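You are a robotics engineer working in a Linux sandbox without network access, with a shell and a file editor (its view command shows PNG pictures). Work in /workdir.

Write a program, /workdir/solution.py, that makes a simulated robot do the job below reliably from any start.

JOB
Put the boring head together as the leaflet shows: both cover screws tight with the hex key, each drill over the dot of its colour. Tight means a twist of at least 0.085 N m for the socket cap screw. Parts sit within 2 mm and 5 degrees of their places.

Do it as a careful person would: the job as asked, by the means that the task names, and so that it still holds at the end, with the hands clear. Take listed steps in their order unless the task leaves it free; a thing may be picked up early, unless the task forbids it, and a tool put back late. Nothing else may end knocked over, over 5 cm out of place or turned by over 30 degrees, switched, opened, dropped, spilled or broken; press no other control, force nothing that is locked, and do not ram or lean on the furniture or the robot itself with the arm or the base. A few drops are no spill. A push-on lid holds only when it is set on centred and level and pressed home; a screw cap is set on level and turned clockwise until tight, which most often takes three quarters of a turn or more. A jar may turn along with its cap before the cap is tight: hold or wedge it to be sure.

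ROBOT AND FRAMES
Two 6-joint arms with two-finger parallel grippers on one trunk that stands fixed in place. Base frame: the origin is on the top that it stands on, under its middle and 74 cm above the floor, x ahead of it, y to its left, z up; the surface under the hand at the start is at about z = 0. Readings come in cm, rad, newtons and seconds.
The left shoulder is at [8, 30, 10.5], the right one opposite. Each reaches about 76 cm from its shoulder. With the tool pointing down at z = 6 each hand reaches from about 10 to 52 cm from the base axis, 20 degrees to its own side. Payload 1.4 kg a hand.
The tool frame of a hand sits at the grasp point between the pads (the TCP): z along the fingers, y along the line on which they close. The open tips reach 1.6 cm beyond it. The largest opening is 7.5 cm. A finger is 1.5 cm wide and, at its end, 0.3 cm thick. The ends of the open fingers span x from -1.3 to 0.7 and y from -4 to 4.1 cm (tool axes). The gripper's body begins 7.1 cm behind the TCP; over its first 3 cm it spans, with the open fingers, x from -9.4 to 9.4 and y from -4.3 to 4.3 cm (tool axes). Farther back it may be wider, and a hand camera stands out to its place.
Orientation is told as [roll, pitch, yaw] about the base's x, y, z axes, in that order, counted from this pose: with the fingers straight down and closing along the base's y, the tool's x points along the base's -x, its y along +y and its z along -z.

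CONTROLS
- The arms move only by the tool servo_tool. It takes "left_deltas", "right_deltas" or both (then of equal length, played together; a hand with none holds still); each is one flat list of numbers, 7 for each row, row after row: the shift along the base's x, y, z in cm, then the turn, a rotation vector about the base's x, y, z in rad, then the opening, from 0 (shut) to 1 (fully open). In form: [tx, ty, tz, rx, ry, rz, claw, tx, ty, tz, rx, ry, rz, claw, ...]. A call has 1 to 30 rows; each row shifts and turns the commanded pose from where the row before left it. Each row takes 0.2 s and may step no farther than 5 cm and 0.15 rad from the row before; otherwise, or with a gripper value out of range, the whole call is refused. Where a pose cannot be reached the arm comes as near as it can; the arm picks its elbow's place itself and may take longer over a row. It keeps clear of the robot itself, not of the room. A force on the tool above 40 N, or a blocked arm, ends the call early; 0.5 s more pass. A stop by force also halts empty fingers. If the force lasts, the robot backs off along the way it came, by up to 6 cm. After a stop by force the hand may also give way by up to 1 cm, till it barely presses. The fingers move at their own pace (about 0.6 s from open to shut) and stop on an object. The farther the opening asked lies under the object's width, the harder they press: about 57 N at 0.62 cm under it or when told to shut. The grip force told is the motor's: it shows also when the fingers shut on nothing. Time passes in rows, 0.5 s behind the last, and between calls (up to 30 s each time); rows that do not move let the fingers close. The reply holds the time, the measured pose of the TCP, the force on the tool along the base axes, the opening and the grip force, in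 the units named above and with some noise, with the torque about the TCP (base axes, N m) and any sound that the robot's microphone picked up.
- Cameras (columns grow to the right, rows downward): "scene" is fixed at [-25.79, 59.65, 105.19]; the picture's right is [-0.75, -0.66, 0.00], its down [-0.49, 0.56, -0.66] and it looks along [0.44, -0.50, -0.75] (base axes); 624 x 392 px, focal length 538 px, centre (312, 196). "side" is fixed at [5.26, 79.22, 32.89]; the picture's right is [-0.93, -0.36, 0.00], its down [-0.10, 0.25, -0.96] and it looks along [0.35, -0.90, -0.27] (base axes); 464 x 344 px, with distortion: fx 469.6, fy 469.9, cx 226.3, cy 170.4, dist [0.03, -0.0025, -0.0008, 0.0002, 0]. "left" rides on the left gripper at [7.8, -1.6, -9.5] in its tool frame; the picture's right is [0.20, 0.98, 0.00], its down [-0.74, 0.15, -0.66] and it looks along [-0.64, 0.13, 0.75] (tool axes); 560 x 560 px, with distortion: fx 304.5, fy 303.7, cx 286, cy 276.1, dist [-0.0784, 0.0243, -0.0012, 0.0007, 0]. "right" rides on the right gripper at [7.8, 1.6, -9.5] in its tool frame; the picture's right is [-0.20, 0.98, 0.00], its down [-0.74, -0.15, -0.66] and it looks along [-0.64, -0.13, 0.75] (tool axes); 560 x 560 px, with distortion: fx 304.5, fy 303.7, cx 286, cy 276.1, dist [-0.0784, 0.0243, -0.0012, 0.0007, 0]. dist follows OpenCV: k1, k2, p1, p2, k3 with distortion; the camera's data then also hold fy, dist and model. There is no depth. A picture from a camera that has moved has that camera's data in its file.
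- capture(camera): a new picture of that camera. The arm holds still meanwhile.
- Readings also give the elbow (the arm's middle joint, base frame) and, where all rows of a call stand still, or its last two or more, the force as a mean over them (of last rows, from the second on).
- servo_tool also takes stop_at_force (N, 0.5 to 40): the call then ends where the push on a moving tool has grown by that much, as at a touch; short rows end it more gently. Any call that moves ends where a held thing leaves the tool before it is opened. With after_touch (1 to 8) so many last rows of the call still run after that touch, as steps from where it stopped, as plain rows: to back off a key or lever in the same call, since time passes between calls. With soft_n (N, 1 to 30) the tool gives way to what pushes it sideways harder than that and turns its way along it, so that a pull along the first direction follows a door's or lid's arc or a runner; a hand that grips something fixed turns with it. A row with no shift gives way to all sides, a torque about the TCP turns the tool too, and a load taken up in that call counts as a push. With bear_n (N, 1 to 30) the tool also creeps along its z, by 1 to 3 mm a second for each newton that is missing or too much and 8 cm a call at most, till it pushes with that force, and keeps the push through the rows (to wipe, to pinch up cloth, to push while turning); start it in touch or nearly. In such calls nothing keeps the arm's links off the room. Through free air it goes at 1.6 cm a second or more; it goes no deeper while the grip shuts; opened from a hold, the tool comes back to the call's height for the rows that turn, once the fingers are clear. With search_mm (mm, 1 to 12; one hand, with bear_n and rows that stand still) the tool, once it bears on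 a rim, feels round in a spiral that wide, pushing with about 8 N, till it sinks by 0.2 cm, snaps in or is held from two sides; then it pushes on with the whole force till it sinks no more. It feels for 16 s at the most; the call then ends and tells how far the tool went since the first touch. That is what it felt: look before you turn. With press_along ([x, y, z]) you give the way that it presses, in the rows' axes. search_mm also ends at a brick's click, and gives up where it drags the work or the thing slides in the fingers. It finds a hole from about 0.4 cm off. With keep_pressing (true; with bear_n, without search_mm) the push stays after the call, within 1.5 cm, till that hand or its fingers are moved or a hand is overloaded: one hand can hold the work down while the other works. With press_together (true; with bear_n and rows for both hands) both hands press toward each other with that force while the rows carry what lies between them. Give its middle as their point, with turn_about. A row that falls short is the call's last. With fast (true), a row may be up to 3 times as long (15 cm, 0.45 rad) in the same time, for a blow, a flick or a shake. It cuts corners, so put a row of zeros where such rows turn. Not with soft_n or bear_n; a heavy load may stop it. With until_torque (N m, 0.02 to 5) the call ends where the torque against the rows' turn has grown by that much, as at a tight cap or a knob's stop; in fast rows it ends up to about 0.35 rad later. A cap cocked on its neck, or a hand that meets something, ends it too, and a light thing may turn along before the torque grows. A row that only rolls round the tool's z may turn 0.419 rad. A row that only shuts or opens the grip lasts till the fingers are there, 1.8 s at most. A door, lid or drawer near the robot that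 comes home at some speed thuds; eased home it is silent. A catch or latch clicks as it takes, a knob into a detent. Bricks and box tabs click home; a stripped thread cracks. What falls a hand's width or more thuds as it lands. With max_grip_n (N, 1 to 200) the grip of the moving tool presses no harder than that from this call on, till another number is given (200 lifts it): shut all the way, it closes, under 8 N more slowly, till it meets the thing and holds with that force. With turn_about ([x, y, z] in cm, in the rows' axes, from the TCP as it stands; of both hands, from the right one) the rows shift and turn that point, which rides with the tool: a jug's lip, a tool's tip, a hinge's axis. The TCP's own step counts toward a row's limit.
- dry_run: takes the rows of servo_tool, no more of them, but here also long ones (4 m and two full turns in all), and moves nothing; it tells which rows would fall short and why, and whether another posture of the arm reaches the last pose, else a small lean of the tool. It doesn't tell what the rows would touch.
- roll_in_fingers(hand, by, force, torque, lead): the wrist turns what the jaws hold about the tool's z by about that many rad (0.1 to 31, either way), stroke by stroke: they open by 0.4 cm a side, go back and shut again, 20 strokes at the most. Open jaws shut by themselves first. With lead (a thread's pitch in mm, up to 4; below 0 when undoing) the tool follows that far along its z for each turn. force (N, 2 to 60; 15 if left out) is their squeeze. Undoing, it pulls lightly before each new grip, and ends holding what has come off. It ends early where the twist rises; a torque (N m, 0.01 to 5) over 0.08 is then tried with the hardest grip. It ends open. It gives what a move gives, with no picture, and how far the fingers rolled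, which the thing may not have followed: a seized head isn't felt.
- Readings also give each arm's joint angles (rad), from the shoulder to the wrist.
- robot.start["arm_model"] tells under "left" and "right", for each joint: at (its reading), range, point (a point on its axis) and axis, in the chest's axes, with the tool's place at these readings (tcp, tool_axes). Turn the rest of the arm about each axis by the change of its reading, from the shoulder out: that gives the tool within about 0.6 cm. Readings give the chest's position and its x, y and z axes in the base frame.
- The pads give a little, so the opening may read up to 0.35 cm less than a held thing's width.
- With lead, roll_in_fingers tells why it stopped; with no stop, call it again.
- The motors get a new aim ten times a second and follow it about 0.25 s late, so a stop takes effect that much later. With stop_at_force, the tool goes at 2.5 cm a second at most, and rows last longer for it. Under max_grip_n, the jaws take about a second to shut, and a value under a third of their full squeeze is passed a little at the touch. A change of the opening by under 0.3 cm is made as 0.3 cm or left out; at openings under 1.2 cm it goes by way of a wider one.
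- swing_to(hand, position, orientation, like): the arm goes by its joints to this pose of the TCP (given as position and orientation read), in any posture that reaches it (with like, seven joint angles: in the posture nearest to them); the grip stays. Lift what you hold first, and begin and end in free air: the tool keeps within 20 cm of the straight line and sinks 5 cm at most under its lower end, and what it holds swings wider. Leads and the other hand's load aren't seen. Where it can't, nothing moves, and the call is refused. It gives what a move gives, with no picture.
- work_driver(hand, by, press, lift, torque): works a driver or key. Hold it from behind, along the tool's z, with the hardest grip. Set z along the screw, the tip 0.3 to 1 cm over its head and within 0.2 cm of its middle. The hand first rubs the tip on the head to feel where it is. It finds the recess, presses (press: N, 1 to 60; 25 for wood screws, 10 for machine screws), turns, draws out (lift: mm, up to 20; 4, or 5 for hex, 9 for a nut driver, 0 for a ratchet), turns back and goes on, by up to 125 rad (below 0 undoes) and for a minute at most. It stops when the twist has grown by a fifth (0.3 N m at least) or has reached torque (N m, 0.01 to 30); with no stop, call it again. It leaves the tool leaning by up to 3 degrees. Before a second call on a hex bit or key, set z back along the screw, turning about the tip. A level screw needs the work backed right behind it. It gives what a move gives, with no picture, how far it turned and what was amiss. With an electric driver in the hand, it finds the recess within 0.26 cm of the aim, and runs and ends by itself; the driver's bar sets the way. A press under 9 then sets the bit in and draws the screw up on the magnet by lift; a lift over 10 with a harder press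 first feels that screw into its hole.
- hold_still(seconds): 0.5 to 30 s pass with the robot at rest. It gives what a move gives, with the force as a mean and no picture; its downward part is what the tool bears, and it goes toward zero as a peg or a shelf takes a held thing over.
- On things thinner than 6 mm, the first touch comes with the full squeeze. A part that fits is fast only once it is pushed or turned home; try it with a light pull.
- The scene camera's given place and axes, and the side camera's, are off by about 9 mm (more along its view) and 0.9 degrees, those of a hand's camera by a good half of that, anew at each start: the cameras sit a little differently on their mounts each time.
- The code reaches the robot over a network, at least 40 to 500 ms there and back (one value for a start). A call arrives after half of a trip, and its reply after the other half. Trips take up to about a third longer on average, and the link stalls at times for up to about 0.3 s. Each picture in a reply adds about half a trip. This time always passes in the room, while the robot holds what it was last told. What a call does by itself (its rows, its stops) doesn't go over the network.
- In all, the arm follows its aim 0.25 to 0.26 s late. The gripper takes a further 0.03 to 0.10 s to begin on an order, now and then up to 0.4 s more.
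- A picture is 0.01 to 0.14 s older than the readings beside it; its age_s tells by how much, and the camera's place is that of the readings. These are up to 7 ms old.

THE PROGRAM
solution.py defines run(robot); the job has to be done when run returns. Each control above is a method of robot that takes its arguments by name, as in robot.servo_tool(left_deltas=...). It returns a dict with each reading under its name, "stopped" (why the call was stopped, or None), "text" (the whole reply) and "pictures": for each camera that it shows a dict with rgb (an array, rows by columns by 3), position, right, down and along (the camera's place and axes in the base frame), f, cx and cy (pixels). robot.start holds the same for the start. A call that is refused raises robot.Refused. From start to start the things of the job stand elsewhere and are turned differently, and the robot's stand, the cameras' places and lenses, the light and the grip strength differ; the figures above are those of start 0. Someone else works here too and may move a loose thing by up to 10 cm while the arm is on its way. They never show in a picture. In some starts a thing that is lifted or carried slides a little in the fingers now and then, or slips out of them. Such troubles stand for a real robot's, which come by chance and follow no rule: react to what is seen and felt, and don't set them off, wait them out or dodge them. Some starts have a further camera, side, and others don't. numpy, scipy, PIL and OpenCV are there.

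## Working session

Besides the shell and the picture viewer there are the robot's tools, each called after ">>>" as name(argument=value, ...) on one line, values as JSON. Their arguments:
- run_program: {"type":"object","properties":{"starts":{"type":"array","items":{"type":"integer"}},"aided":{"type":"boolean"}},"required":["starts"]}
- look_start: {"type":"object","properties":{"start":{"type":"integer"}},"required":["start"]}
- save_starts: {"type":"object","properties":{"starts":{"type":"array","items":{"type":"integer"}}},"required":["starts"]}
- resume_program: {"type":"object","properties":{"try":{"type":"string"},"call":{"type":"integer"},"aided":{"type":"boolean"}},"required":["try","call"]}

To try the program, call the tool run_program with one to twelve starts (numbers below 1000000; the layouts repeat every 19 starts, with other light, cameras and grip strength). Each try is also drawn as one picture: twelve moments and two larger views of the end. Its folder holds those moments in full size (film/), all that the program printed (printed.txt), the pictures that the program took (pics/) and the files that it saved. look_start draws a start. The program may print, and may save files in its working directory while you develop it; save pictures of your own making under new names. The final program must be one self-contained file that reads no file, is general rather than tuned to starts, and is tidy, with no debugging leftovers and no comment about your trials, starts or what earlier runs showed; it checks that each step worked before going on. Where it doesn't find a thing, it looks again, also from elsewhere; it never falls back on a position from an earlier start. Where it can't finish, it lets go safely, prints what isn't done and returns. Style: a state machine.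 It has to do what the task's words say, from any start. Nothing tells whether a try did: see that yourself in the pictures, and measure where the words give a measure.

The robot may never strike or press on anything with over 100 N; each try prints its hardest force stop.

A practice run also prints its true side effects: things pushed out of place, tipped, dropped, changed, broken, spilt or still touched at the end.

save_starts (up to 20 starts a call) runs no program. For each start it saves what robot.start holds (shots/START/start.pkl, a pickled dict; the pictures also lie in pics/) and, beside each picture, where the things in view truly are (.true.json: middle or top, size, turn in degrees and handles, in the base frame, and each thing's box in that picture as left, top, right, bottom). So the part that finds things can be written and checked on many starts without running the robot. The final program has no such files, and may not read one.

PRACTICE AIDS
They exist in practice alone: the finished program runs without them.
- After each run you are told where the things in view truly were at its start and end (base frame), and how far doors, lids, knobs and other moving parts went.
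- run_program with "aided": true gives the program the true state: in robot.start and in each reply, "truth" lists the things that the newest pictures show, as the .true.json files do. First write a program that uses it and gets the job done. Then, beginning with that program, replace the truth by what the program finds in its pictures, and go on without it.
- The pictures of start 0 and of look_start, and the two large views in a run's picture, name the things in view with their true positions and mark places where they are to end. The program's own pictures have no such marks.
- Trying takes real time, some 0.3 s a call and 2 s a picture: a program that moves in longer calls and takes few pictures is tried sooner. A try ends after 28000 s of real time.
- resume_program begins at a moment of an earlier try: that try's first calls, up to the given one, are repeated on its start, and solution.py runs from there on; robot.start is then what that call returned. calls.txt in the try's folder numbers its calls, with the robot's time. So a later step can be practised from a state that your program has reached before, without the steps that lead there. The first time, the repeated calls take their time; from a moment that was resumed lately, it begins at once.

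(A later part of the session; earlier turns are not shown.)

```bash
cd /workdir; cat src/g_bench.py
```

```text
# ---------------------------------------------------------------------------
# The bench: what is known of the things on it, kept up to date from every picture
# ---------------------------------------------------------------------------

SEARCH_X, SEARCH_Y = (-28.0, 24.0), (-54.0, 52.0)
PARKED = {"left": np.array([1.15, -0.1, 1.75, 1.1, 0.0, 0.0]), "right": np.array([-1.15, -0.1, 1.75, 1.1, 0.0, 0.0])}
LOOKOUTS = ((13, 17, 0.0), (20, 20, 0.25), (29, 19, 0.35), (27, 15, 0.0), (38, 15, 0.25), (46, 15, 0.45))   # reach, height and lean of the tool


def is_searched(places):
    """Whether places lie on the part of the table around the mat, and not behind the leaflet."""
    x, y = places[..., 0], places[..., 1]
    return (x > SEARCH_X[0]) & (x < np.where(abs(y) < 24, 17, SEARCH_X[1])) & (y > SEARCH_Y[0]) & (y < SEARCH_Y[1])


def locate_kit(data):
    """The kit's frame in the base frame, from a picture of a fixed camera, or None."""
    picture, cell, materials = Picture(data), 0.5, (MAT, WOOD, GREEN)
    ground = np.moveaxis(np.mgrid[-25:100:cell, -90:90:cell, 1.5:2], 0, -1)[:, :, 0]
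    pixels = picture.project(ground)
    seen = np.dstack([(picture.rate(pixels, m) > 0.3) & picture.shows(pixels, 0) for m in materials]).astype(np.float32)
    plan = np.moveaxis(np.mgrid[-24:24:cell, -50:50:cell, -999:-998], 0, -1)[:, :, 0]
    expected = KIT.materials[KIT.cast(1000 * UP, unit(plan.reshape(-1, 3)))[1]].reshape(plan.shape[:2])
    template = np.dstack([np.where(expected == m, 3.0 if m == GREEN else 1.0, -0.7) for m in materials]).astype(np.float32)
    middle, best = (plan.shape[1] / 2, plan.shape[0] / 2), (-math.inf, None)
    for yaw in np.arange(-0.45, 0.46, 0.05):
        turned = cv2.warpAffine(template, cv2.getRotationMatrix2D(middle, math.degrees(yaw), 1), plan.shape[1::-1])
        _, score, _, (col, row) = cv2.minMaxLoc(cv2.matchTemplate(seen, turned, cv2.TM_CCORR))
        best = max(best, (score, shift(*(ground[row, col] - plan[0, 0])[:2]) @ rz(yaw)), key=lambda pair: pair[0])
    T = best[1]
    fit = fit_edges(KIT, T, spreads((1, 1, 0.6), (0.01, 0.01, 0.03)), T[:3, 3], [picture], COVER.shape.placed(T @ COVER_STRIPS), (5, 3, 2, 1))
    return shift(*fit.pose[:2, 3]) @ rz(yaw_of(fit.pose)) if fit.support > 0.3 else None


def at_rest(kind, T, spread):
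    """The pose of rest that a part near the pose T is in, and the twists about its middle by which it may differ from that."""
    tilt, heading, middle = tilt_of(T), heading_of(T), apply(T, kind.middle)
    for place in kind.places:
        gap = difference(T, kind.aligned(place.pose, T))
        if norm(gap[:2]) < 0.4 and -0.8 < gap[2] < place.depth - 0.2 and norm(gap[3:]) < 0.15:
            return shift(z=gap[2]) @ kind.aligned(place.pose, T), spreads((0.05, 0.05, 0.2), 0.015)
    for socket in kind.sockets:
        if kind is KEY and tilt < 0.25 and norm(socket.pose[:3, 3] - T[:3, 3]) < 0.8:
            freedom = spreads(0.02, (0.05, 0.05, 0.1))
            freedom[:3] += np.cross(freedom[3:].T, kind.middle - 0.6 * UP).T
            return shift_by(socket.pose[:3, 3] + 0.6 * (UP - T[:3, 2]) - T[:3, 3]) @ T, freedom
        if kind.is_round and tilt < 0.2 and norm(apply(socket.pose, kind.middle) - middle) < 0.45:
            return socket.pose, spreads((0.08, 0.08, 0.03), 0.025)
    for level in (0, MAT_TOP):
        rest = kind.resting(min(kind.tilts, key=lambda t: abs(t - tilt)), heading, (*middle[:2], level))
        if kind.is_round and angle(rest[:3, 2], T[:3, 2]) < 0.2 and abs(apply(rest, kind.middle)[2] - middle[2]) < 0.3:
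            return rest, spreads((spread, spread, 0.02), (0.01, 0.01, 0.6 * spread), rz(heading))
    return T, spreads((spread, spread, 0.15), (0.02, 0.02, 0.08) if kind is COVER else (0.1, 0.12, 0.2), rz(heading))


def fit_resting(kind, T, spread, picture, others, sigmas):
    guess, freedom = at_rest(kind, T, spread)
    return fit_edges(kind.shape, guess, freedom, apply(guess, kind.middle), [picture], others, sigmas)


class Spotter:
    """Finds parts in a picture where the known things don't explain its colours."""

    def __init__(self, picture, fixtures, parts):
        self.picture, self.known = picture, fixtures + parts
        self.tops = Shape([solid for solid in self.known if not solid[0] and solid[3] != UNKNOWN])
        backdrop = picture.likelihood[[MAT, WOOD, WHITE]].max(0) + 0.03
        self.evidence = {m: np.log((picture.likelihood[m] + 0.03) / backdrop).clip(-0.4 if m in (STEEL, HOLE) else -1.5, 1.5)
                         for m in (BRASS, RED, BLACK, YELLOW, STEEL, HOLE)}
        self.free = np.ones(picture.sight.shape, np.uint8)
        for solid in fixtures:
            if solid[3] == WOOD and solid[2].max() < BACKDROP_SIZE:
                self.paint(Shape([solid]).outline, 0)
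                self.paint(Shape([solid]).outline * (1, 1, 0) + UP * (solid[1][2, 3] + solid[2][2]), 1, 0)
        self.cover_up([solid for solid in self.known if solid[3] not in (MAT, WOOD, UNKNOWN)])
        self.free[picture.sight < FAR] = 0

    def paint(self, points, value, rim=4):
        points = points[apply(inv(self.picture.pose), points)[:, 2] > 1]
        if len(points):
            hull = cv2.convexHull(np.rint(self.picture.project(points)).astype(np.int32))
            cv2.fillConvexPoly(self.free, hull, value)
            cv2.polylines(self.free, [hull], True, 0, max(rim, 1))

    def cover_up(self, solids):
        for solid in solids:
            self.paint(Shape([solid]).outline, 0)

    def blobs(self, colour):
        """The middles and masks of the unexplained patches of a colour on the bench, the largest first."""
        mask = (self.evidence[colour] > 0.9) & (self.picture.likelihood[colour] > 0.15) & (self.free > 0)
        _, labels, stats, centres = cv2.connectedComponentsWithStats(cv2.morphologyEx(mask.astype(np.uint8), cv2.MORPH_CLOSE, np.ones((3, 3))))
        places = self.picture.on_plane(centres[1:], 3.5)
        distances = norm(places - self.picture.eye)
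        areas = stats[1:, cv2.CC_STAT_AREA] * (distances / self.picture.f) ** 2
        good = (areas > 0.25) & (areas < 30) & (distances < 55) & is_searched(places)
        return [(centres[k + 1], labels == k + 1) for k in np.argsort(-areas * good)[:12] if good[k]]

    def guesses(self, kind, pixel):
        """The poses at rest in which a part would show its colour at a pixel."""
        for tilt in kind.tilts:
            upright = kind.resting(tilt, 0, (0, 0, 0))
            place = self.picture.on_plane(pixel, apply(upright, kind.mark)[2] + MAT_TOP)
            for level in set(self.tops.heights(place + 0.7 * np.vstack([np.eye(3)[:2], -np.eye(3)[:2]])).round(1)):
                for heading in np.arange(0, 2 * math.pi, math.pi / 8) if 0 < tilt < math.pi else (0.0,):
                    mark = apply(rz(heading) @ upright, kind.mark)
                    yield shift_by(self.picture.on_plane(pixel, mark[2] + level) - mark) @ rz(heading) @ upright
        for socket in kind.sockets * (kind is KEY):
            mark = apply(socket.pose, kind.mark)
            if norm(self.picture.on_plane(pixel, mark[2]) - mark) < 3:
                yield from socket.pose @ rz(np.arange(0, math.pi, math.pi / 12))

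    def rate(self, kind, T, play):
        """How much of the picture a part explains at the best of a few small shifts, and that pose.

        It is 0 unless the part shows its colour and what is around it doesn't.
        """
        picture, shape = self.picture, Shape(kind.shape.placed(T))
        pixels = picture.project(apply(T, kind.shape.outline))
        if picture.shows(pixels, FAR / 2).mean() < 0.8:
            return 0.0, T
        spacing = max(1.2, math.sqrt(np.prod(np.ptp(pixels, axis=0)) / 400))
        low, high = pixels.min(0) - 4 * spacing, pixels.max(0) + 4 * spacing
        grid = np.moveaxis(np.mgrid[low[0]:high[0]:spacing, low[1]:high[1]:spacing], 0, -1)
        materials = shape.materials[shape.cast(picture.eye, picture.rays(grid.reshape(-1, 2)))[1]].reshape(grid.shape[:2])
        inside = (materials != UNKNOWN).astype(np.uint8)
        around = grid[cv2.dilate(inside, np.ones((7, 7))) > cv2.dilate(inside, np.ones((3, 3)))]
        grid, materials = grid[inside > 0], materials[inside > 0]
        shifts = np.mgrid[-3:4, -3:4, 0:1].reshape(3, -1).T * play / 3
        moves = picture.project(apply(T, kind.middle) + shifts) - picture.project(apply(T, kind.middle))
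        votes = np.zeros((len(moves), len(grid)))
        for material in set(materials):
            where = picture.index(grid[materials == material] + moves[:, None])
            votes[:, materials == material] = self.evidence[material][where] * self.free[where]
        best, where = votes.sum(1).argmax(), picture.index(around + moves[votes.sum(1).argmax()])
        shown = votes[best, materials == kind.colour].sum() > 0.45 * (materials == kind.colour).sum()
        alone = (self.evidence[kind.colour][where] > 0.3)[self.free[where] > 0].sum() < 0.2 * self.free[where].sum()
        return shown * alone * votes[best].sum() * spacing ** 2, shift_by(shifts[best]) @ T

    def confirm(self, rated, spread):
        """The part whose edges and colours fit best, out of rows of score, pose and kind; or None."""
        best, best_merit = None, 0
        top = sorted(rated, key=lambda row: -row[0])[:4]
        for score, T, kind in top:
            if score > 0.75 * top[0][0] > 0:
                fit = fit_resting(kind, T, spread, self.picture, self.known, (3, 1.5, 1))
                merit = fit.support * score * (1.15 if abs(tilt_of(fit.pose) - kind.tilts[0]) < 0.3 else 1)
                has_room = spread < 0.2 or kind is KEY or Shape(self.known).distance(apply(fit.pose, kind.shape.outline), 1).min() > -0.25
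                if fit.support > 0.63 and fit.count >= 20 and fit.strain < 4 and has_room and merit > best_merit:
                    best, best_merit = Part(kind, fit.pose), merit
        if best:
            best.update(best.pose, norm(best.middle - self.picture.eye))
            self.known = self.known + best.solids
            self.cover_up(best.solids)
        return best

    def parts(self):
        kinds = [kind for kind in KINDS if kind.is_round]
        found = [self.confirm([(*self.rate(kind, socket.pose, 0.15), kind)], 0.1) for kind in kinds for socket in kind.sockets
                 if norm(socket.pose[:3, 3] - self.picture.eye) < 50
                 and abs(Shape(self.known).distance(apply(socket.pose, kind.middle + UP * 0.7), 1)) > 0.5]
        for colour in (BRASS, YELLOW, RED, BLACK):
            for pixel, patch in self.blobs(colour):
                if self.free[patch].mean() > 0.5:
                    found.append(self.confirm([(*self.rate(kind, T, 0.3 * kind.grips[0].width + 0.2), kind) for kind in KINDS if kind.colour == colour
                                               for T in self.guesses(kind, pixel)], 0.25))
        return [part for part in found if part]


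class Bench:
    def __init__(self, robot, kit_in_base):
        self.hands = [Hand(robot, name, kit_in_base) for name in ("left", "right")]
        self.fixtures = KIT.solids + LEAFLET + Shape(ROBOT_FEET).placed(inv(kit_in_base))
        self.parts = [Part(COVER, COVER_STRIPS)]
        self.midway = inv(kit_in_base)[1, 3]    # the y between the two arms
        self.redness = np.zeros(len(DOTS))
        self.surveyed = False
        self.sample = Picture(robot.start["pictures"]["left"])      # stands for pictures that are not taken yet
        self.sample.pose = self.hands[0].calibration.mount
        hide_behind_gripper(self.sample, FULL_OPENING)
        self.cells = np.mgrid[SEARCH_X[0]:SEARCH_X[1]:2, SEARCH_Y[0]:SEARCH_Y[1]:2].reshape(2, -1).T
        self.cells = np.c_[self.cells, Shape(KIT.solids + self.solids()).heights(self.cells) + 0.4]
        self.unseen = np.zeros(len(self.cells))     # how much it is worth to look at each cell
        self.suspect_everywhere()

    @property
    def holder(self):
        return next((hand for hand in self.hands if hand.held), None)

    def loose(self, kind):
        return [part for part in self.parts if part.kind is kind and not part.place]

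    def seated(self, place):
        return next((part for part in self.parts if part.place is place), None)

    def lacks(self, kind):
        parts = self.parts + [hand.held for hand in self.hands if hand.held]
        return sum(part.kind is kind for part in parts) < kind.count

    def is_fast(self, part):
        """Whether a seated part is kept in its place by its thread or by later parts."""
        later = {SPINDLE: COVER, COVER: SCREW}.get(part.kind)
        return part.tight or (part.place and any(other.kind is later and other.place for other in self.parts))

    def in_the_way(self, kind, place):
        """The loose parts that lie where a part has to go down into a place."""
        points = apply(shift(z=np.linspace(0, place.depth + 1, 5)) @ place.pose, kind.shape.outline)
        return [part for part in self.parts if not part.place and Shape(part.solids).distance(points, 1).min() < 0.15]

    def solids(self, without=()):
        return [solid for part in self.parts if part not in without for solid in part.solids]

    def room(self, without=()):
        """Everything that a hand has to keep off. Loose parts get a skin, as they tip over at a touch."""
        solids = self.fixtures + ([] if self.surveyed else [box((-20, 17), (-45, 45), (0, 10.5), UNKNOWN)])
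        for part in self.parts:
            if part not in without:
                solids += [(is_round, frame, size + (0 if part.place else 0.25), material)
                           for is_round, frame, size, material in part.solids if size.min() > 0.02]
        return Shape(solids)

    def stopovers(self, part):
        """Places at which a part can be left for a while: free sockets, and free spots of the mat."""
        kind, others = part.kind, Shape(self.solids([part]))
        for socket in kind.sockets:
            if others.distance(socket.pose[:3, 3] + UP * 1.5, 1) > 0.9:
                for yaw in np.arange(0, math.pi, math.pi / 6) if kind is KEY else (0,):
                    yield Place(socket.pose @ rz(yaw), socket.depth)
        for spot, space in self.free_spots(part, self.midway + np.array([-16, -8, 0, 8, 16])):
            for tilt in kind.stopover_tilts * (space > 2.5):
                for heading in np.arange(0, 2 * math.pi, math.pi / 4) if tilt else (0,):
                    yield Place(kind.resting(tilt, heading, spot))

    def free_spots(self, part, ys):
        """For each y, a spot near it on the near half of the mat that has room for a part, and how much room that is."""
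        spots = np.mgrid[MAT_X[0] + 3:0, MAT_Y[0] + 3:MAT_Y[1] - 3, 2:3].reshape(3, -1).T
        things = Shape([solid for solid in self.room([part]).solids if solid[2].max() < 30])
        space = things.distance(spots, 8)
        for y in ys:
            best = (np.minimum(space, 4.5 if part.kind.is_round else 8) - 0.15 * abs(spots[:, 1] - y)).argmax()
            yield (*spots[best, :2], MAT_TOP), float(space[best])

    def travel(self, hand, goal):
        """Takes a hand to joint angles by a clear way, after parking the other one."""
        for other in self.hands:
            if other is not hand:
                self.park(other)
        self.follow(hand, find_route(self.room(), hand, goal))

    def park(self, hand):
        if abs(hand.joints - PARKED[hand.name]).max() > 0.15:
            self.follow(hand, find_route(self.room(), hand, PARKED[hand.name]))

    def follow(self, hand, path):
        """The last stretch is a call of its own where it leads close to things: it starts from where the arm truly got."""
        gone = sweep(path)
        tight = clearance(self.room(), hand, path[-1:], hand.balls())[0] < BERTH
        for leg in np.split(path[1:], [np.searchsorted(gone[1:], gone[-1] - 3.5)] if tight else []):
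            if len(leg) and hand.drive(leg):
                raise Trouble(f"the {hand.name} hand met something on its way")

    def look(self, hand):
        """Takes a picture and finds the camera's pose from the kit."""
        picture = hand.capture()
        calibration = hand.calibration
        picture.pose = hand.pose @ calibration.mount
        covariance = calibration.uncertainty(hand.joints, hand.ways)
        doubt = math.sqrt(np.trace(covariance[3:, 3:])) * picture.f
        others = self.fixtures[len(KIT.solids):] + self.solids()
        if hand.held:
            others += hand.held.kind.shape.placed(hand.pose @ hand.held.pose)
        if doubt > 6:
            T = fit_colours(KIT, np.eye(4), np.linalg.cholesky(covariance), picture.eye, picture, others)
            picture.pose = inv(T) @ picture.pose
        fit = fit_edges(KIT, np.eye(4), 2.5 * np.linalg.cholesky(covariance), picture.eye, [picture], others, (6, 3, 2, 1) if doubt > 2 else (2.5, 1.5, 1))
        picture.trusted = doubt < 4
        if fit.support > 0.55 and fit.count > (300 if doubt > 6 else 60):
            picture.pose, picture.trusted = inv(fit.pose) @ picture.pose, True
            calibration.learn(hand.joints, hand.ways, picture.pose, fit.covariance)
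        else:
            picture.pose = hand.pose @ calibration.mount
        return picture

    def take_stock(self, picture, in_hand=()):
        """Follows the parts that a picture should show, forgets those that are gone and adds new ones."""
        if not picture.trusted:
            return
        fixtures, doubted = self.fixtures + list(in_hand), {}
        for part in [part for part in self.parts if not self.is_fast(part)]:
            distance = norm(part.middle - picture.eye)
            fit = fit_resting(part.kind, part.pose, 0.4, picture, fixtures + self.solids([part]), (4, 2, 1))
            is_gone = fit.support < 0.45 and fit.count >= 35 and distance < 40
            if part.place:
                part.doubts = part.doubts + 1 if is_gone and distance < 25 else part.doubts * (fit.support < 0.55)
                if part.doubts >= 3:
                    part.place, doubted[part] = None, False
            elif fit.count >= 20 and fit.support > 0.63 and distance < max(part.seen_from * 1.1, 20):
                part.update(fit.pose, distance)
            elif fit.count >= 20 and fit.support < 0.63:
                doubted[part] = is_gone
        sure = [solid for part in self.parts if part not in doubted or part.kind is COVER for solid in part.solids]
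        for found in Spotter(picture, fixtures, sure).parts():
            same = [part for part in doubted if part.kind.colour == found.kind.colour and norm(part.middle - found.middle) < 2.2]
            if all(doubted[part] or found.seen_from < 1.3 * part.seen_from for part in same):
                doubted.update((part, True) for part in same)
                self.parts.append(found)
        for part in [part for part, gone in doubted.items() if gone]:
            self.parts.remove(part)
            self.suspect(part.middle)
        scene = Shape(fixtures + self.solids())
        clear = self.in_sight(picture, scene, self.cells)
        framed = picture.shows(picture.project(self.cells), FAR / 2)
        self.unseen *= 1 - np.where(clear, 0.85, 0.3 * framed) * self.view_quality(picture, self.cells)
        clear = self.in_sight(picture, scene, DOTS) & (unit(picture.eye - DOTS)[:, 0] < -0.25)
        pixels = picture.project(DOTS[clear])
        self.redness[clear] += picture.rate(pixels, RED) - picture.rate(pixels, BLACK)

    def suspect(self, place):
        """Makes the cells around a place worth a look again, as a part has got away from there."""
        self.unseen = np.maximum(self.unseen, 3 * np.exp(-norm(self.cells[:, :2] - place[:2]) / 7) * is_searched(self.cells))

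    def suspect_everywhere(self):
        off_mat = np.maximum(abs(self.cells[:, :2] - (0, np.mean(MAT_Y))) - (MAT_X[1], np.ptp(MAT_Y) / 2), 0)
        self.unseen = np.maximum(self.unseen, np.exp(-norm(off_mat) / 4) * is_searched(self.cells) * np.where(self.cells[:, 2] > 1.5, 0.4, 1))

    @staticmethod
    def in_sight(picture, scene, points):
        distance = norm(points - picture.eye)
        return picture.shows(picture.project(points), distance) & (scene.cast(picture.eye, unit(points - picture.eye))[0] > distance - 0.1)

    @staticmethod
    def view_quality(picture, points):
        toward = picture.eye - points
        return np.interp(norm(toward), (35, 55), (1, 0)) * np.interp(unit(toward)[:, 2], (0.35, 0.6), (0, 1))

    def best_lookout(self, hands):
        """The gain, the hand and the joint angles of the view that shows most of what is still unseen, for the least travel."""
        room, sample, best = self.room(), self.sample, (-1.0, None, None)
        cells, unseen = self.cells[self.unseen > 0.01], self.unseen[self.unseen > 0.01]
        for hand in hands:
            poses = np.array([rz(azimuth) @ shift(reach, 0, height - 10.5) @ ry(-lean) @ rz(roll) @ DOWN for reach, height, lean in LOOKOUTS
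                              for azimuth in np.arange(-1.2, 1.21, 0.3) for roll in (-0.7, 0, 0.7)])
            joints = inverse(poses)
            joints = joints[(joint_margin(joints) > JOINT_RESERVE) & (clearance(room, hand, joints, hand.balls()) >= BERTH - 0.2)]
            for q, T in zip(joints, hand.calibration.tool(joints)):
                sample.pose = T @ hand.calibration.mount
                gain = unseen @ (self.view_quality(sample, cells) * sample.shows(sample.project(cells), FAR / 2))
                best = max(best, (gain * (abs(q - hand.joints).max() > 0.2) / (3 + abs(q - hand.joints).max()), hand, q), key=lambda row: row[0])
        return best
```

```bash
cd /workdir; cat src/i_key.py src/j_job.py
```

```text
# ---------------------------------------------------------------------------
# Driving a screw with the key
# ---------------------------------------------------------------------------

SIXTH_TURN = math.pi / 3
SOCKET_DEPTH = 0.37
KEY_PRESS = 0.8         # how far below the head's top the key's tip is sent
STIFF_TWIST = 0.12      # N m: a stroke stops when the twist has grown by this much
FINAL_TWIST = 0.32      # N m as read, of which the wrist's friction makes up to 0.1


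def longest_stroke(hand, hold, centre):
    """The key's spin at the start of the longest stroke that an arm can make over a screw, and that stroke."""
    spins = np.arange(48) * SIXTH_TURN / 8
    poses = shift(*centre, np.array([4.8, 6.4]))[:, None] @ rz(spins) @ inv(hold)
    margins = joint_margin(hand.calibration.joints(poses)).min(0)
    for sixths in (3, 2):
        worst = np.min([np.roll(margins, k) for k in range(8 * sixths + 1)], 0)
        if worst.max() > 0.04:
            return spins[worst.argmax()], sixths * SIXTH_TURN
    return 0.0, 0.0


def driving_station(place):
    """The station of the key over a screw: it needs a grip on the handle and an arm that can make a good stroke."""
    def costs(grasp):
        strokes = [longest_stroke(grasp.hand, hold, place.pose[:2, 3])[1] * (grasp.grip is HANDLE_GRIP) for hold in grasp.holds]
        return np.array([[4 * (math.pi / stroke - 1) if stroke else np.inf] * 2 for stroke in strokes])

    return Station(KEY.spins(place.pose), 0, cache(costs))


class Driver:
    """Turns a screw home stroke by stroke, drawing the key out of the socket for each way back."""

    def __init__(self, bench, hand, screw):
        self.bench, self.hand, self.screw = bench, hand, screw
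        self.centre = screw.place.pose[:2, 3]
        self.top = screw.pose[2, 3] + SCREW.length      # of the head, as the key's tip reads on it
        self.start, self.stroke = longest_stroke(hand, hand.held.pose, self.centre)
        self.spin, self.misses, self.strokes = self.start, 0, 0

    def tool(self, place, height, spin):
        return shift(*place, height) @ rz(spin) @ inv(self.hand.held.pose)

    @property
    def tip(self):
        return (self.hand.pose @ self.hand.held.pose)[:3, 3]

    @property
    def engaged(self):
        return -0.55 < self.tip[2] - self.top < -0.22 and norm(self.tip[:2] - self.centre) < 0.35

    def turn(self, place, height, spin, **options):
        path = [self.hand.joints_for(T) for T in self.tool(place, height, np.linspace(self.spin, spin, 20)[1:])]
        stopped, self.spin = self.hand.drive(path, turn=0.14, touching=True, **options), spin
        if stopped:
            self.spin += math.remainder(yaw_of(self.hand.pose @ self.hand.held.pose) - spin, 2 * math.pi)
        return stopped

    def dip(self, place):
        self.hand.settle(self.tool(place, self.top + 0.4, self.spin), 0.06, tries=3)
        self.hand.move_to(self.tool(place, self.top - KEY_PRESS, self.spin), step=0.4, touching=True)

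    def draw_out(self):
        self.hand.move_to(self.tool(self.centre, self.top + 0.6, self.spin))

    def approach(self):
        self.bench.travel(self.hand, self.hand.joints_for(self.tool(self.centre, self.top + 2.0, self.start)))
        look_at_held(self.bench, self.hand)
        self.feel_top()

    def feel_top(self):
        self.dip(self.centre + (0.3, 0))
        self.top = self.tip[2]
        self.draw_out()

    def make_stroke(self):
        """Tells whether the stroke ended on a rise of the twist."""
        if look_at_held(self.bench, self.hand) > 0.2 or self.misses % 4 == 3:
            self.feel_top()
        place = self.centre + trial_offset(self.hand, self.misses)
        self.dip(place)
        landed = self.tip[:2]
        stiff = self.turn(place, self.top - KEY_PRESS, self.start - SIXTH_TURN, until_torque=STIFF_TWIST)
        if not self.engaged:
            self.misses += 1
            return False
        self.centre = self.centre + (landed - self.centre) * (0.5 if self.strokes else 1)
        self.misses, self.strokes = 0, self.strokes + 1
        if not stiff:
            stiff = self.turn(self.centre, self.top - KEY_PRESS, self.start - self.stroke, until_torque=STIFF_TWIST)
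        if self.engaged:
            self.top = self.tip[2] + SOCKET_DEPTH
        return bool(stiff)

    def pull_tight(self):
        """Turns on in small steps. Tells whether the twist got as high as it should within the stroke."""
        self.hand.move_to(self.tool(self.centre, self.top - KEY_PRESS, self.spin), touching=True)
        twists = [0.0]
        while min(twists[-2:]) < FINAL_TWIST:
            if self.spin - 0.08 < self.start - self.stroke or self.turn(self.centre, self.top - KEY_PRESS, self.spin - 0.08):
                return False
            twists.append(self.hand.reply[self.hand.name + "_torque"][2])
        return self.engaged

    def ease_off(self):
        """Lets the arm's twist go, so that the key comes out of the socket freely."""
        self.turn(self.centre, self.tip[2], self.spin + 0.1)

    def go_back(self):
        self.draw_out()
        self.turn(self.centre, self.top + 0.6, self.start)

    def check_seated(self):
        """Lifts the key off and makes sure that the screw's head does not stand proud of the cover."""
        hand, screw = self.hand, self.screw
        self.draw_out()
        hand.rise(1.5)
        picture = self.bench.look(hand)
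        others = self.bench.fixtures + self.bench.solids([screw]) + KEY.shape.placed(hand.pose @ hand.held.pose)
        screw.pose = shift(*screw.place.pose[:2, 3], TIGHT_SCREW_FOOT)
        fit = fit_resting(SCREW, screw.pose, 0.1, picture, others, (4, 2, 1))
        if fit.support > 0.63 and fit.pose[2, 3] > TIGHT_SCREW_FOOT + 0.2:
            screw.pose = fit.pose
            raise Trouble("the screw is stiff before it is home")
        screw.tight = True


# ---------------------------------------------------------------------------
# The job: a state machine
# ---------------------------------------------------------------------------

SURVEY_LOOKS = 20       # at most, before the work begins
LOOKS_AFTER_LOSS = 6    # for a part that has got away, while there is other work to do
MOST_LOOKS = 45         # for a part that a step needs
MOST_SETBACKS = 14      # in one step


class State(Enum):
    LOCATE = auto()
    CHOOSE = auto()
    SEARCH = auto()
    TAKE = auto()
    BRING = auto()
    INSERT = auto()
    RELEASE = auto()
    APPROACH = auto()
    STROKE = auto()
    PULL_TIGHT = auto()
    RECOVER = auto()
    DUMP = auto()
    GIVE_UP = auto()
    FINISH = auto()
    DONE = auto()


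@dataclass(frozen=True)
class Step:
    kind: Kind
    place: Place
    drives: bool = False

    def __str__(self):
        where = f"at y = {self.place.pose[1, 3]:.1f} cm in the head"
        if self.kind is KEY:
            return f"tighten the screw {where}" if self.drives else "put the key back into its block"
        return f"put a {self.kind.name} into its place {where}"


class Job:
    def __init__(self, robot):
        self.robot, self.bench, self.key_home = robot, None, None
        self.step, self.part, self.carry, self.driver = None, None, None, None
        self.hand, self.when_held = None, State.BRING
        self.looks = 0          # since the last part was taken
        self.setbacks = 0       # in this step
        self.fumbles = 0        # with the part that is held
        self.given_up = False

    def run(self):
        state = State.LOCATE
        while state is not State.DONE:
            try:
                state = getattr(self, state.name.lower())()
            except (Trouble, self.robot.Refused) as trouble:
                print(f"Setback: {trouble}.")
                self.setbacks += 1
                state = State.RECOVER

    def open_steps(self):
        """What is still to be done, in the leaflet's order."""
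        bench = self.bench
        steps = [Step(kind, place) for kind in (SPINDLE, COVER, SCREW) for place in kind.places if not bench.seated(place)]
        steps += [Step(KEY, place, drives=True) for place in SCREW.places if not (bench.seated(place) and bench.seated(place).tight)]
        steps += [Step(RED_DRILL if redness > 0 else BLACK_DRILL, place) for place, redness in zip(DRILL_PLACES, bench.redness)
                  if not bench.seated(place)]
        steps += [Step(PIN, place) for place in PIN.places if not bench.seated(place)]
        gaps = [difference(key.pose, KEY.aligned(self.key_home.pose, key.pose)) for key in bench.loose(KEY) if self.key_home]
        if self.key_home and not any(norm(gap[:3]) < 0.5 and norm(gap[3:]) < 0.3 for gap in gaps):
            steps.append(Step(KEY, self.key_home))
        return steps

    def planner(self, part, without=(), keep_clear=None):
        stopovers = [place for place in self.bench.stopovers(part) if keep_clear is None or norm(place.pose[:2, 3] - keep_clear[:2]) > 7]
        return Planner(self.bench.room([part, *without]), self.bench.hands, part, stopovers, 0.3 * max(self.setbacks - 1, 0))

    def plan(self, part, step, without=()):
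        planner = self.planner(part, without)
        return planner.to(driving_station(step.place) if step.drives else planner.station(step.place))

    def begin(self, part, chain, drives=False):
        self.part, self.carry, self.hand = part, chain[0], chain[0].hand
        self.when_held = State.APPROACH if drives and len(chain) == 1 else State.BRING
        return self.when_held if self.hand.held else State.TAKE

    def locate(self):
        """Finds the kit in the pictures of the fixed cameras; if need be again, with the hands out of the way."""
        pictures, cameras = self.robot.start["pictures"], [name for name in ("scene", "side") if name in self.robot.start["pictures"]]
        for _ in range(4):
            for name in cameras:
                kit = locate_kit(pictures[name])
                if kit is not None:
                    self.bench = Bench(self.robot, kit)
                    self.hand = self.bench.hands[0]
                    self.hand.open_to(FULL_OPENING)
                    return State.CHOOSE
            self.robot.servo_tool(left_deltas=[-2, 3, 1, 0, 0, 0, 1] * 2, right_deltas=[-2, -3, 1, 0, 0, 0, 1] * 2)
            pictures = {name: self.robot.capture(camera=name)["pictures"][name] for name in cameras}
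        print("Not done: nothing of the job, as the kit was not found.")
        return State.DONE

    def choose(self):
        """Decides what to do next from what is known of the bench."""
        bench = self.bench
        is_lacking = any(bench.lacks(kind) for kind in KINDS)
        if not bench.surveyed:
            if self.looks < SURVEY_LOOKS and (is_lacking or not all(hand.is_calibrated for hand in bench.hands)):
                return State.SEARCH
            bench.surveyed = True
        if self.key_home is None and bench.loose(KEY):
            self.key_home = Place(KEY.sockets[0].pose @ rz(yaw_of(bench.loose(KEY)[0].pose)), KEY.sockets[0].depth)
        steps = [step for step in self.open_steps() if not self.given_up or step.place is self.key_home]
        if not steps:
            return State.DUMP if bench.holder else State.FINISH
        if steps[0] != self.step:
            self.step, self.setbacks = steps[0], 0
        if bench.holder:
            return self.choose_for_held(bench.holder.held, steps)
        if not bench.loose(self.step.kind):
            return State.SEARCH if self.looks < MOST_LOOKS else State.GIVE_UP
        if is_lacking and self.looks < LOOKS_AFTER_LOSS and bench.unseen.sum() > 10:
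            return State.SEARCH
        return self.choose_part()

    def choose_for_held(self, part, steps):
        """A held part goes on to its place if its turn has come and it sits well in the fingers, and else aside."""
        step = next((step for step in steps if step.kind is part.kind and (step == self.step or step.place is self.key_home)), None)
        if step and self.fumbles < 2:
            chain = self.plan(part, step)
            if cost_of(chain) < math.inf:
                return self.begin(part, chain, step.drives)
        chain = self.planner(part).aside()
        return self.begin(part, chain) if self.fumbles < 4 and cost_of(chain) < math.inf else State.DUMP

    def choose_part(self):
        """Picks the part for the step, or one that is in the way."""
        bench, step = self.bench, self.step
        for other in bench.in_the_way(step.kind, step.place):
            chain = self.plan(other, step) if other.kind is step.kind else self.planner(other, keep_clear=other.middle).aside()
            if cost_of(chain) < math.inf:
                return self.begin(other, chain, step.drives and other.kind is KEY)
        parts, plans = sorted(bench.loose(step.kind), key=lambda part: norm(part.middle - step.place.pose[:3, 3])), []
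        for part in parts:
            plans.append((part, self.plan(part, step)))
            if cost_of(plans[-1][1]) < CARRY_COST + 2:
                break
        part, chain = min(plans, key=lambda plan: cost_of(plan[1]))
        if cost_of(chain) < math.inf:
            return self.begin(part, chain, step.drives)
        for part in parts:
            near = [other for other in bench.parts if other is not part and not other.place and norm(other.middle - part.middle) < 12]
            for other in sorted(near, key=lambda other: norm(other.middle - part.middle)):
                chain = self.planner(other, keep_clear=part.middle).aside()
                if cost_of(chain) < math.inf and cost_of(self.plan(part, step, near)) < math.inf:
                    return self.begin(other, chain)
            part.seen_from = math.inf
            bench.suspect(part.middle)
        print(f"Setback: there is no way to take a {step.kind.name} to its place.")
        self.setbacks += 1
        return State.SEARCH if self.setbacks < MOST_SETBACKS else State.GIVE_UP

    def search(self):
        bench = self.bench
        self.looks += 1
        if bench.unseen.sum() < 5:
            bench.suspect_everywhere()
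        hands = [hand for hand in bench.hands if not hand.is_calibrated]
        _, self.hand, joints = bench.best_lookout(hands if hands and self.looks > 8 else bench.hands)
        self.hand.open_to(FULL_OPENING)
        bench.travel(self.hand, joints)
        bench.take_stock(bench.look(self.hand))
        return State.CHOOSE

    def take(self):
        self.looks = self.fumbles = 0
        take_up(self.bench, self.part, self.carry)
        if self.when_held is State.BRING:
            planner = self.planner(self.hand.held)
            self.carry = planner.carry(planner.start, planner.station(self.carry.put))
        return self.when_held if self.carry.cost < math.inf else State.CHOOSE

    def bring(self):
        bring_over(self.bench, self.hand, self.carry.put)
        return State.INSERT

    def insert(self):
        if self.carry.put.depth:
            Insertion(self.bench, self.hand, self.carry.put).run()
        else:
            set_down(self.hand, self.carry.put)
        return State.RELEASE

    def release(self):
        """Whether the part sits where it should is seen in the picture taken here: a step stays open until it does."""
        let_go(self.bench, self.hand)
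        self.setbacks += 0.5
        return State.CHOOSE if self.setbacks < MOST_SETBACKS else State.GIVE_UP

    def approach(self):
        self.driver = Driver(self.bench, self.hand, self.bench.seated(self.step.place))
        self.driver.approach()
        return State.STROKE

    def stroke(self):
        if self.driver.misses > 15 or self.driver.strokes > 30:
            raise Trouble("the key does not drive the screw home")
        if self.driver.make_stroke():
            return State.PULL_TIGHT
        self.driver.go_back()
        return State.STROKE

    def pull_tight(self):
        is_tight = self.driver.pull_tight()
        self.driver.ease_off()
        if not is_tight:
            self.driver.go_back()
            return State.STROKE
        self.driver.check_seated()
        self.fumbles = 0
        return State.CHOOSE

    def recover(self):
        """Gets the hand clear, finds out whether it still holds its part, and looks at what is there now."""
        bench, hand = self.bench, self.hand
        if self.setbacks >= MOST_SETBACKS:
            return State.GIVE_UP
        if hand.has_lost_hold:
            bench.suspect((hand.pose @ hand.held.pose)[:3, 3])
            hand.held, self.looks = None, 0
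        self.fumbles += 1
        for _ in range(3):
            if clearance(bench.room(), hand, hand.joints[None], hand.balls())[0] < BERTH / 2:
                hand.rise(2.5)
        if hand.held:
            hand.open_to(0)
            bench.take_stock(bench.look(hand), hand.held.kind.shape.placed(hand.pose @ hand.held.pose))
        else:
            hand.open_to(max(hand.width, 3.5))
            bench.take_stock(bench.look(hand))
        return State.CHOOSE

    def dump(self):
        lay_down(self.bench, self.bench.holder)
        self.looks = 0
        return State.CHOOSE

    def give_up(self):
        """Leaves the assembly as it is; what remains is to put down what is held and to return the key."""
        if self.given_up:
            return State.FINISH
        self.given_up, self.setbacks, self.looks = True, 0, 0
        return State.RECOVER

    def finish(self):
        for hand in self.bench.hands:
            try:
                if hand.held:
                    lay_down(self.bench, hand)
                self.bench.park(hand)
            except (Trouble, self.robot.Refused) as trouble:
                print(f"Not done: clear the {hand.name} hand, as {trouble}.")
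        steps = self.open_steps()
        print("\n".join(f"Not done: {step}." for step in steps) or "The boring head is put together.")
        return State.DONE


def run(robot):
    Job(robot).run()
```

```bash
cd /workdir; cat dev/core.py dev/harness.py dev/e4.py dev/tr.py dev/ov.py dev/plan0.py
```

```text
import glob,pickle,sys,os,time
for _f in sorted(glob.glob('/workdir/src/[a-y]_*.py')):
    exec(compile(open(_f).read(),_f,'exec'),globals())
np.set_printoptions(precision=2,suppress=True,linewidth=170)
cv2.setNumThreads(1)
from mont import mont
ORIG={0:(37.5,-5),3:(32.5,5),18:(32.5,5),4:(32.5,-10),5:(37.5,0),7:(32.5,-5),9:(37.5,10),10:(32.5,10),13:(32.5,10),15:(32.5,10),16:(37.5,-5)}
def overlay(pic,fits,scale=1,crop=None):
    im=cv2.resize((255*(pic.rgb[:,:,::-1]/255)**0.75).astype(np.uint8),None,fx=scale,fy=scale,interpolation=cv2.INTER_CUBIC)
    for fit in fits:
        if not hasattr(fit,'marks'): mark(fit)
        for p,px,s in fit.marks:
            if p!=id(pic): continue
            for q,w in zip(px,s):
                c=tuple(np.rint((q+0.5)*scale-0.5).astype(int)); cv2.circle(im,c,0 if scale<3 else 1,(0,255,0) if w>0.4 else (0,0,255),-1)
    if crop is not None: x0,y0,x1,y1=[int(max(0,c)*scale) for c in crop]; im=im[y0:y1,x0:x1]
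    return im
def mark(fit): fit.marks=[(id(m.picture),m.picture.project(apply(fit.pose,m.points)),m.pull(fit.pose,0.7)[1]) for m in fit.matches]
def ph(T):
    "place, tilt, heading"
    return f"[{T[0,3]:.2f} {T[1,3]:.2f} {T[2,3]:.2f}] t{math.degrees(angle(T[:3,2],UP)):.1f} h{math.degrees(math.atan2(T[1,2],T[0,2])):.0f}"
def dd(A,B):
    d=difference(A,B); return f"{d[:3]} {np.degrees(d[3:]).round(1)}"
import core, traceback
from core import *
class Dev:
    truth=None; org=None; all=[]; n=0; npic=0; pic=None; fits=[]; out='.'; t=0; draw=True; verbose=True; file=sys.stdout
class Recorder:
    def __init__(s,robot):
        s._r=robot; s.start=robot.start; s.Refused=robot.Refused; s._f=open('calls.pkl','wb'); s._dump('start',{},robot.start)
    def _dump(s,name,kw,r):
        r=dict(r); r['pictures']={k:{**v,'rgb':cv2.imencode('.png',v['rgb'])[1]} for k,v in (r.get('pictures') or {}).items()}
        pickle.dump((name,kw,r),s._f); s._f.flush()
    def __getattr__(s,name):
        def call(**kw):
            r=getattr(s._r,name)(**kw); s._dump(name,kw,r); after(name,kw,r); return r
        return call
def after(name,kw,r):
    Dev.n+=1; Dev.t=r.get('time_s',Dev.t)
    if name=='capture': Dev.truth=r.get('truth')
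    ex=[l for l in r.get('text','').split('\n') if ('reach' in l or 'short' in l or 'would meet' in l or 'sound' in l)]
    if ex or r.get('stopped'): dbg(f'  !! {name}',r.get('stopped'),[e[:200] for e in ex])
def dbg(*a):
    if Dev.verbose: print(f'#{Dev.n} p{Dev.npic} {Dev.t:.0f}s',*a,flush=True,file=Dev.file)
def records(run):
    f=open(glob.glob(f'/workdir/runs/{run}*/calls.pkl')[0],'rb')
    while True:
        try: name,kw,r=pickle.load(f)
        except EOFError: return
        for v in r['pictures'].values(): v['rgb']=cv2.imdecode(v['rgb'],1)
        yield name,kw,r
class End(BaseException): pass
class Replayer:
    class Refused(Exception): pass
    def __init__(s,run,skip=0):
        s._g=records(run); s.start=next(s._g)[2]
        for _ in range(skip): next(s._g)
    def __getattr__(s,name):
        def call(**kw):
            try: n,k,r=next(s._g)
            except StopIteration: raise End('log ends')
            if n!=name: raise End(f'diverged at {Dev.n}: {n} recorded, {name} called')
            after(name,kw,r); return r
        return call
def flush():
    if Dev.pic is not None and Dev.draw:
        os.makedirs(Dev.out+'/ov',exist_ok=True); cv2.imwrite(f'{Dev.out}/ov/{Dev.npic:03d}.jpg',overlay(Dev.pic,Dev.fits,2,(20,20,600,430)),[cv2.IMWRITE_JPEG_QUALITY,88])
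    Dev.pic=None; Dev.fits=[]
_fe=core.fit_edges
def fe(shape,*a,**k):
    f=_fe(shape,*a,**k)
    if Dev.draw: mark(f); Dev.fits.append(f)
    f.shape=shape; Dev.last=f; Dev.all=Dev.all[-5:]+[f]; return f
core.fit_edges=fit_edges=fe
_cap=Hand.capture
def cap(self):
    flush(); Dev.npic+=1; Dev.pic=_cap(self); return Dev.pic
Hand.capture=cap
_learn=Calibration.learn
def learn(self,q,ways,camera,cov):
    T=self.tool(q,ways); Dev.innov=dd(camera@inv(self.mount),T)+f' s{Dev.last.support:.2f} n{Dev.last.count}'; _learn(self,q,ways,camera,cov)
Calibration.learn=learn
_look=Bench.look
def look(self,hand,*a,**k):
    Dev.innov=None; p=_look(self,hand,*a,**k)
    if Dev.verbose>1 or Dev.innov is None: dbg('look',hand.name,Dev.innov or f'no kit fit s{Dev.last.support:.2f} n{Dev.last.count}')
    return p
Bench.look=look
def _ids():
    d={}
    for k in KINDS:
        d[k.name]=k
        for n in ('places','sockets','grips'):
            for i,o in enumerate(getattr(k,n)): d[f'{k.name}.{n}.{i}']=o
    return d
def save(obj,name):
    ids={id(o):k for k,o in _ids().items()}
    class P(pickle.Pickler):
        def persistent_id(s,o):
            if isinstance(o,(Recorder,Replayer)): return 'robot'
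            if id(o) in ids: return ids[id(o)]
            if isinstance(o,Fit): return 'none'
        def reducer_override(s,o):
            if isinstance(o,Picture): return (object.__new__,(Picture,),{k:(v.astype(np.float16) if k=='sight' else v) for k,v in o.__dict__.items() if k not in ('rgb','likelihood')})
            return NotImplemented
    import gzip
    with gzip.open(name,'wb',1) as f: P(f).dump((obj,Dev.n,Dev.npic))
def load(name,robot):
    import gzip
    ids=_ids()
    class U(pickle.Unpickler):
        def persistent_load(s,i): return robot if i=='robot' else None if i=='none' else ids[i]
    obj,Dev.n,Dev.npic=U(gzip.open(glob.glob(name)[0],'rb')).load(); return obj
def launch(robot,main):
    t=time.time(); Dev.file=open('log.txt','w')
    try: main(Recorder(robot))
    except Exception: traceback.print_exc(file=sys.stdout)
    flush(); import resource; print(f'real {time.time()-t:.0f}s cpu {time.process_time():.0f}s calls {Dev.n} pics {Dev.npic} mem {resource.getrusage(0).ru_maxrss//1024}')
def replay(run,main,skip=0):
    Dev.out='/workdir/v'
    try: main(Replayer(run,skip))
    except End as e: print(e)
    flush()
def resume(name,robot):
    b=load('/workdir/runs/'+name,robot); bench=b.bench
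    if 'left_position' in robot.start:
        for h in bench.hands:
            old=h.joints; h.note(robot.start)
            if abs(h.joints-old).max()>0.003: h.aim=h.joints
    return b
from harness import *
from plan0 import desc, truth_parts
def rd(h):
    r=h.reply; return f"F{np.array(r[h.name+'_wrist_force'])} T{np.array(r[h.name+'_torque'])} w{h.width:.2f}"
def held(h): return ph(h.pose@h.held.pose)
def org(b):
    k=SHOULDERS['left']@inv(b.hands[0].calibration.shoulder); return (32.5 if k[0,3]<35 else 37.5, 5*round(k[1,3]/5))
def truths(b):
    t=Dev.truth
    if not t: return []
    if isinstance(t,dict): t=t.get('things',t)
    return truth_parts([x for x in t if 'centre' in x and 'yaw' in x and 'tilt' in x],org(b))
def err(b,kind,T):
    m=apply(T,kind.middle); c=[p for p in truths(b) if p.kind is kind]
    if not c: return '(no truth)'
    p=min(c,key=lambda p:norm(p.middle-m))
    return f'(err {m-p.middle} true t{math.degrees(tilt_of(p.pose)):.0f})' if norm(p.middle-m)<2 else '(FALSE?)'
def pm(p): return f"{p.kind.name}{p.middle.round(1)}t{math.degrees(tilt_of(p.pose)):.0f}"+('*' if p.place else '')
def hook(obj,name):
    def deco(f):
        o=getattr(obj,name); setattr(obj,name,lambda *a,**k: f(o,*a,**k))
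    return deco
@hook(core,'find_held')
def _(o,b,h,p):
    old=h.held.pose; ok=o(b,h,p); f,g=Dev.all[-2:]; k=shift(z=h.grip.height)
    dbg('  held',ok,f'firm s{f.support:.2f} n{f.count} slid s{g.support:.2f}',dd(h.held.pose@k,old@k),held(h),err(b,h.held.kind,h.pose@h.held.pose)); return ok
@hook(Hand,'move_to')
def _(o,h,T,**k):
    o(h,T,**k)
    if k.get('touching') and h.held: dbg('    touch',(T@h.held.pose)[:3,3],held(h),rd(h))
@hook(Driver,'turn')
def _(o,d,*a,**k):
    s=o(d,*a,**k); dbg('    turned',bool(s),held(d.hand),f'top {d.top:.2f} c{d.centre} spin {d.spin:.2f}',rd(d.hand)) if k or a[1]<d.top else 0
    return s
@hook(Bench,'take_stock')
def _(o,b,p,*a):
    old={q:q.place for q in b.parts}; o(b,p,*a)
    s=''.join(f' +{pm(q)}{err(b,q.kind,q.pose)}' for q in b.parts if q not in old)+''.join(f' -{pm(q)}' for q in old if q not in b.parts)
    s+=''.join(f' ={pm(q)}{err(b,q.kind,q.pose)}' for q in old if q in b.parts and old[q] is not q.place)
    if s or not p.trusted: dbg('  stock',s if p.trusted else 'untrusted')
@hook(Job,'begin')
def _(o,j,part,chain,drives=False):
    dbg('PLAN',j.step,'|',pm(part) if not j.bench.holder else 'held '+part.kind.name,desc(chain)); return o(j,part,chain,drives)
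def watch(name):
    @hook(Job,name)
    def _(o,j):
        if name=='choose': os.makedirs(Dev.out+'/s',exist_ok=True); save(j,f'{Dev.out}/s/{Dev.n}.pkl')
        elif name not in ('stroke','bring','insert'): dbg(name.upper())
        try: return o(j)
        except Trouble as t: dbg('TROUBLE',name,t); raise
for _s in State:
    if _s is not State.DONE: watch(_s.name.lower())
def quick():
    @hook(Job,'stroke')
    def _(o,j):
        j.driver.screw.tight=True; j.hand.rise(1.5); return State.CHOOSE
def go(j,state=State.CHOOSE):
    j.locate=lambda: state; j.run()
from harness import *
run,name,a,b=sys.argv[1],sys.argv[2],int(sys.argv[3]),int(sys.argv[4])
for i,(n,kw,r) in enumerate(records(run)):
    if i>b: break
    if i>=a:
        t=r.get('truth') or []
        if isinstance(t,dict): t=t.get('things',[])
        h='left' if 'left' in str(kw)[:30] else 'right'
        print(i,n,r.get(h+'_position'),r.get(h+'_wrist_force'),[(x.get('centre'),x.get('tilt'),x.get('foot_top_z')) for x in t if name in x['name']][:3])
import sys,glob,cv2
from mont import mont
run=sys.argv[1]; d='/workdir/v' if run=='v' else glob.glob(f'/workdir/runs/{run}*')[0]
idx=[int(a) for a in sys.argv[2].split(',')]; cols=int(sys.argv[3]); sc=float(sys.argv[4])
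ims=[cv2.imread(f'{d}/ov/{i:03d}.jpg') for i in idx]
if len(sys.argv)>5: x0,y0,x1,y1=map(int,sys.argv[5].split(',')); ims=[i[y0:y1,x0:x1] for i in ims]
mont(ims,cols,'/workdir/v/a.png',sc,idx)
from harness import *
import json
NAMES={'geared spindle':SPINDLE,'socket cap screw':SCREW,'red dowel drill':RED_DRILL,'black dowel drill':BLACK_DRILL,'brass index pin':PIN,'yellow t-handle hex key':KEY,'gear cover plate':COVER}
def truth_parts(things,org):
    out=[]
    for t in things:
        k=NAMES.get(t['name'])
        if k is None: continue
        c=np.array(t['centre'])-(*org,0)
        if k is COVER: T=shift(*c)@rz(math.radians(t['yaw']+90))@shift(z=-0.4)
        elif k is KEY: T=shift(*c)@rz(math.radians(t['yaw']+90))@shift(z=-4.5)
        else: T=shift(*c)@rz(math.radians(t['yaw']))@ry(math.radians(t['tilt']))@shift(z=-k.length/2)
        out.append(Part(k,T))
    return out
def layout(n):
    s=pickle.load(open(f'/workdir/shots/{n}/start.pkl','rb'))
    class R: start=s
    org=ORIG.get(n%19,(37.5,5)); b=Bench(R,shift(*org)); b.surveyed=True; things={}
    for f in glob.glob(f'/workdir/shots/{n}/pics/*.true.json'):
        for t in json.load(open(f))['things']: things[(t['name'],tuple(t['centre']))]=t
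    b.parts=truth_parts(things.values(),org)
    if not any(p.kind is KEY for p in b.parts): b.parts.append(Part(KEY,KEY.sockets[0].pose))
    for p in b.parts:
        if p.kind is SCREW and tilt_of(p.pose)>1: p.pose=SCREW.resting(1.428,heading_of(p.pose),(*p.middle[:2],KIT.heights(p.middle[None])[0]))
    return b
def desc(chain):
    if cost_of(chain)==math.inf: return 'NONE'
    return ' > '.join(f"{c.hand.name[0]} g{c.grip.height} lean{math.degrees(math.atan2(c.hold[0,2],-c.hold[2,2])):.0f} c{c.cost-CARRY_COST:.1f} @{ph(c.put.pose)}" for c in chain)
if __name__=='__main__':
  for n in map(int,sys.argv[1:]):
    b=layout(n); print('LAYOUT',n,ORIG.get(n,(37.5,5)),[k.name for k in KINDS if b.lacks(k)]); t=time.time()
    b.redness=np.array([1,-1,1,-1,1,-1.]); j=Job(None); j.bench=b; j.looks=100
    def begin(part,chain,drives=False,o=j.begin):
        if len(chain)>1 or cost_of(chain)>CARRY_COST+2 or part.kind is not j.step.kind or part.kind is KEY: print('  ',f'{time.time()-t:.0f}s',j.step.kind.name,':',part.kind.name,ph(part.pose),desc(chain))
        return o(part,chain,drives)
    j.begin=begin
    for it in range(60):
        s=j.choose()
        if s in (State.SEARCH,State.GIVE_UP):
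            print('   STUCK',j.step,[ph(p.pose) for p in b.loose(j.step.kind)])
            if j.step.kind is KEY: break
            c=b.loose(j.step.kind)
            if c: b.parts.remove(c[0])
            p=Part(j.step.kind,j.step.place.pose); p.update(p.pose,10); b.parts.append(p); continue
        if s in (State.FINISH,State.DUMP): print('  ',s); break
        h=j.hand
        if s is State.TAKE: b.parts.remove(j.part); h.held=Part(j.part.kind,j.carry.hold); h.grip=j.carry.grip
        if j.when_held is State.APPROACH: b.seated(j.step.place).tight=True; continue
        p=Part(h.held.kind,j.carry.put.pose); p.update(p.pose,10); b.parts.append(p); h.held=None
    print(f'  {time.time()-t:.0f}s')
```

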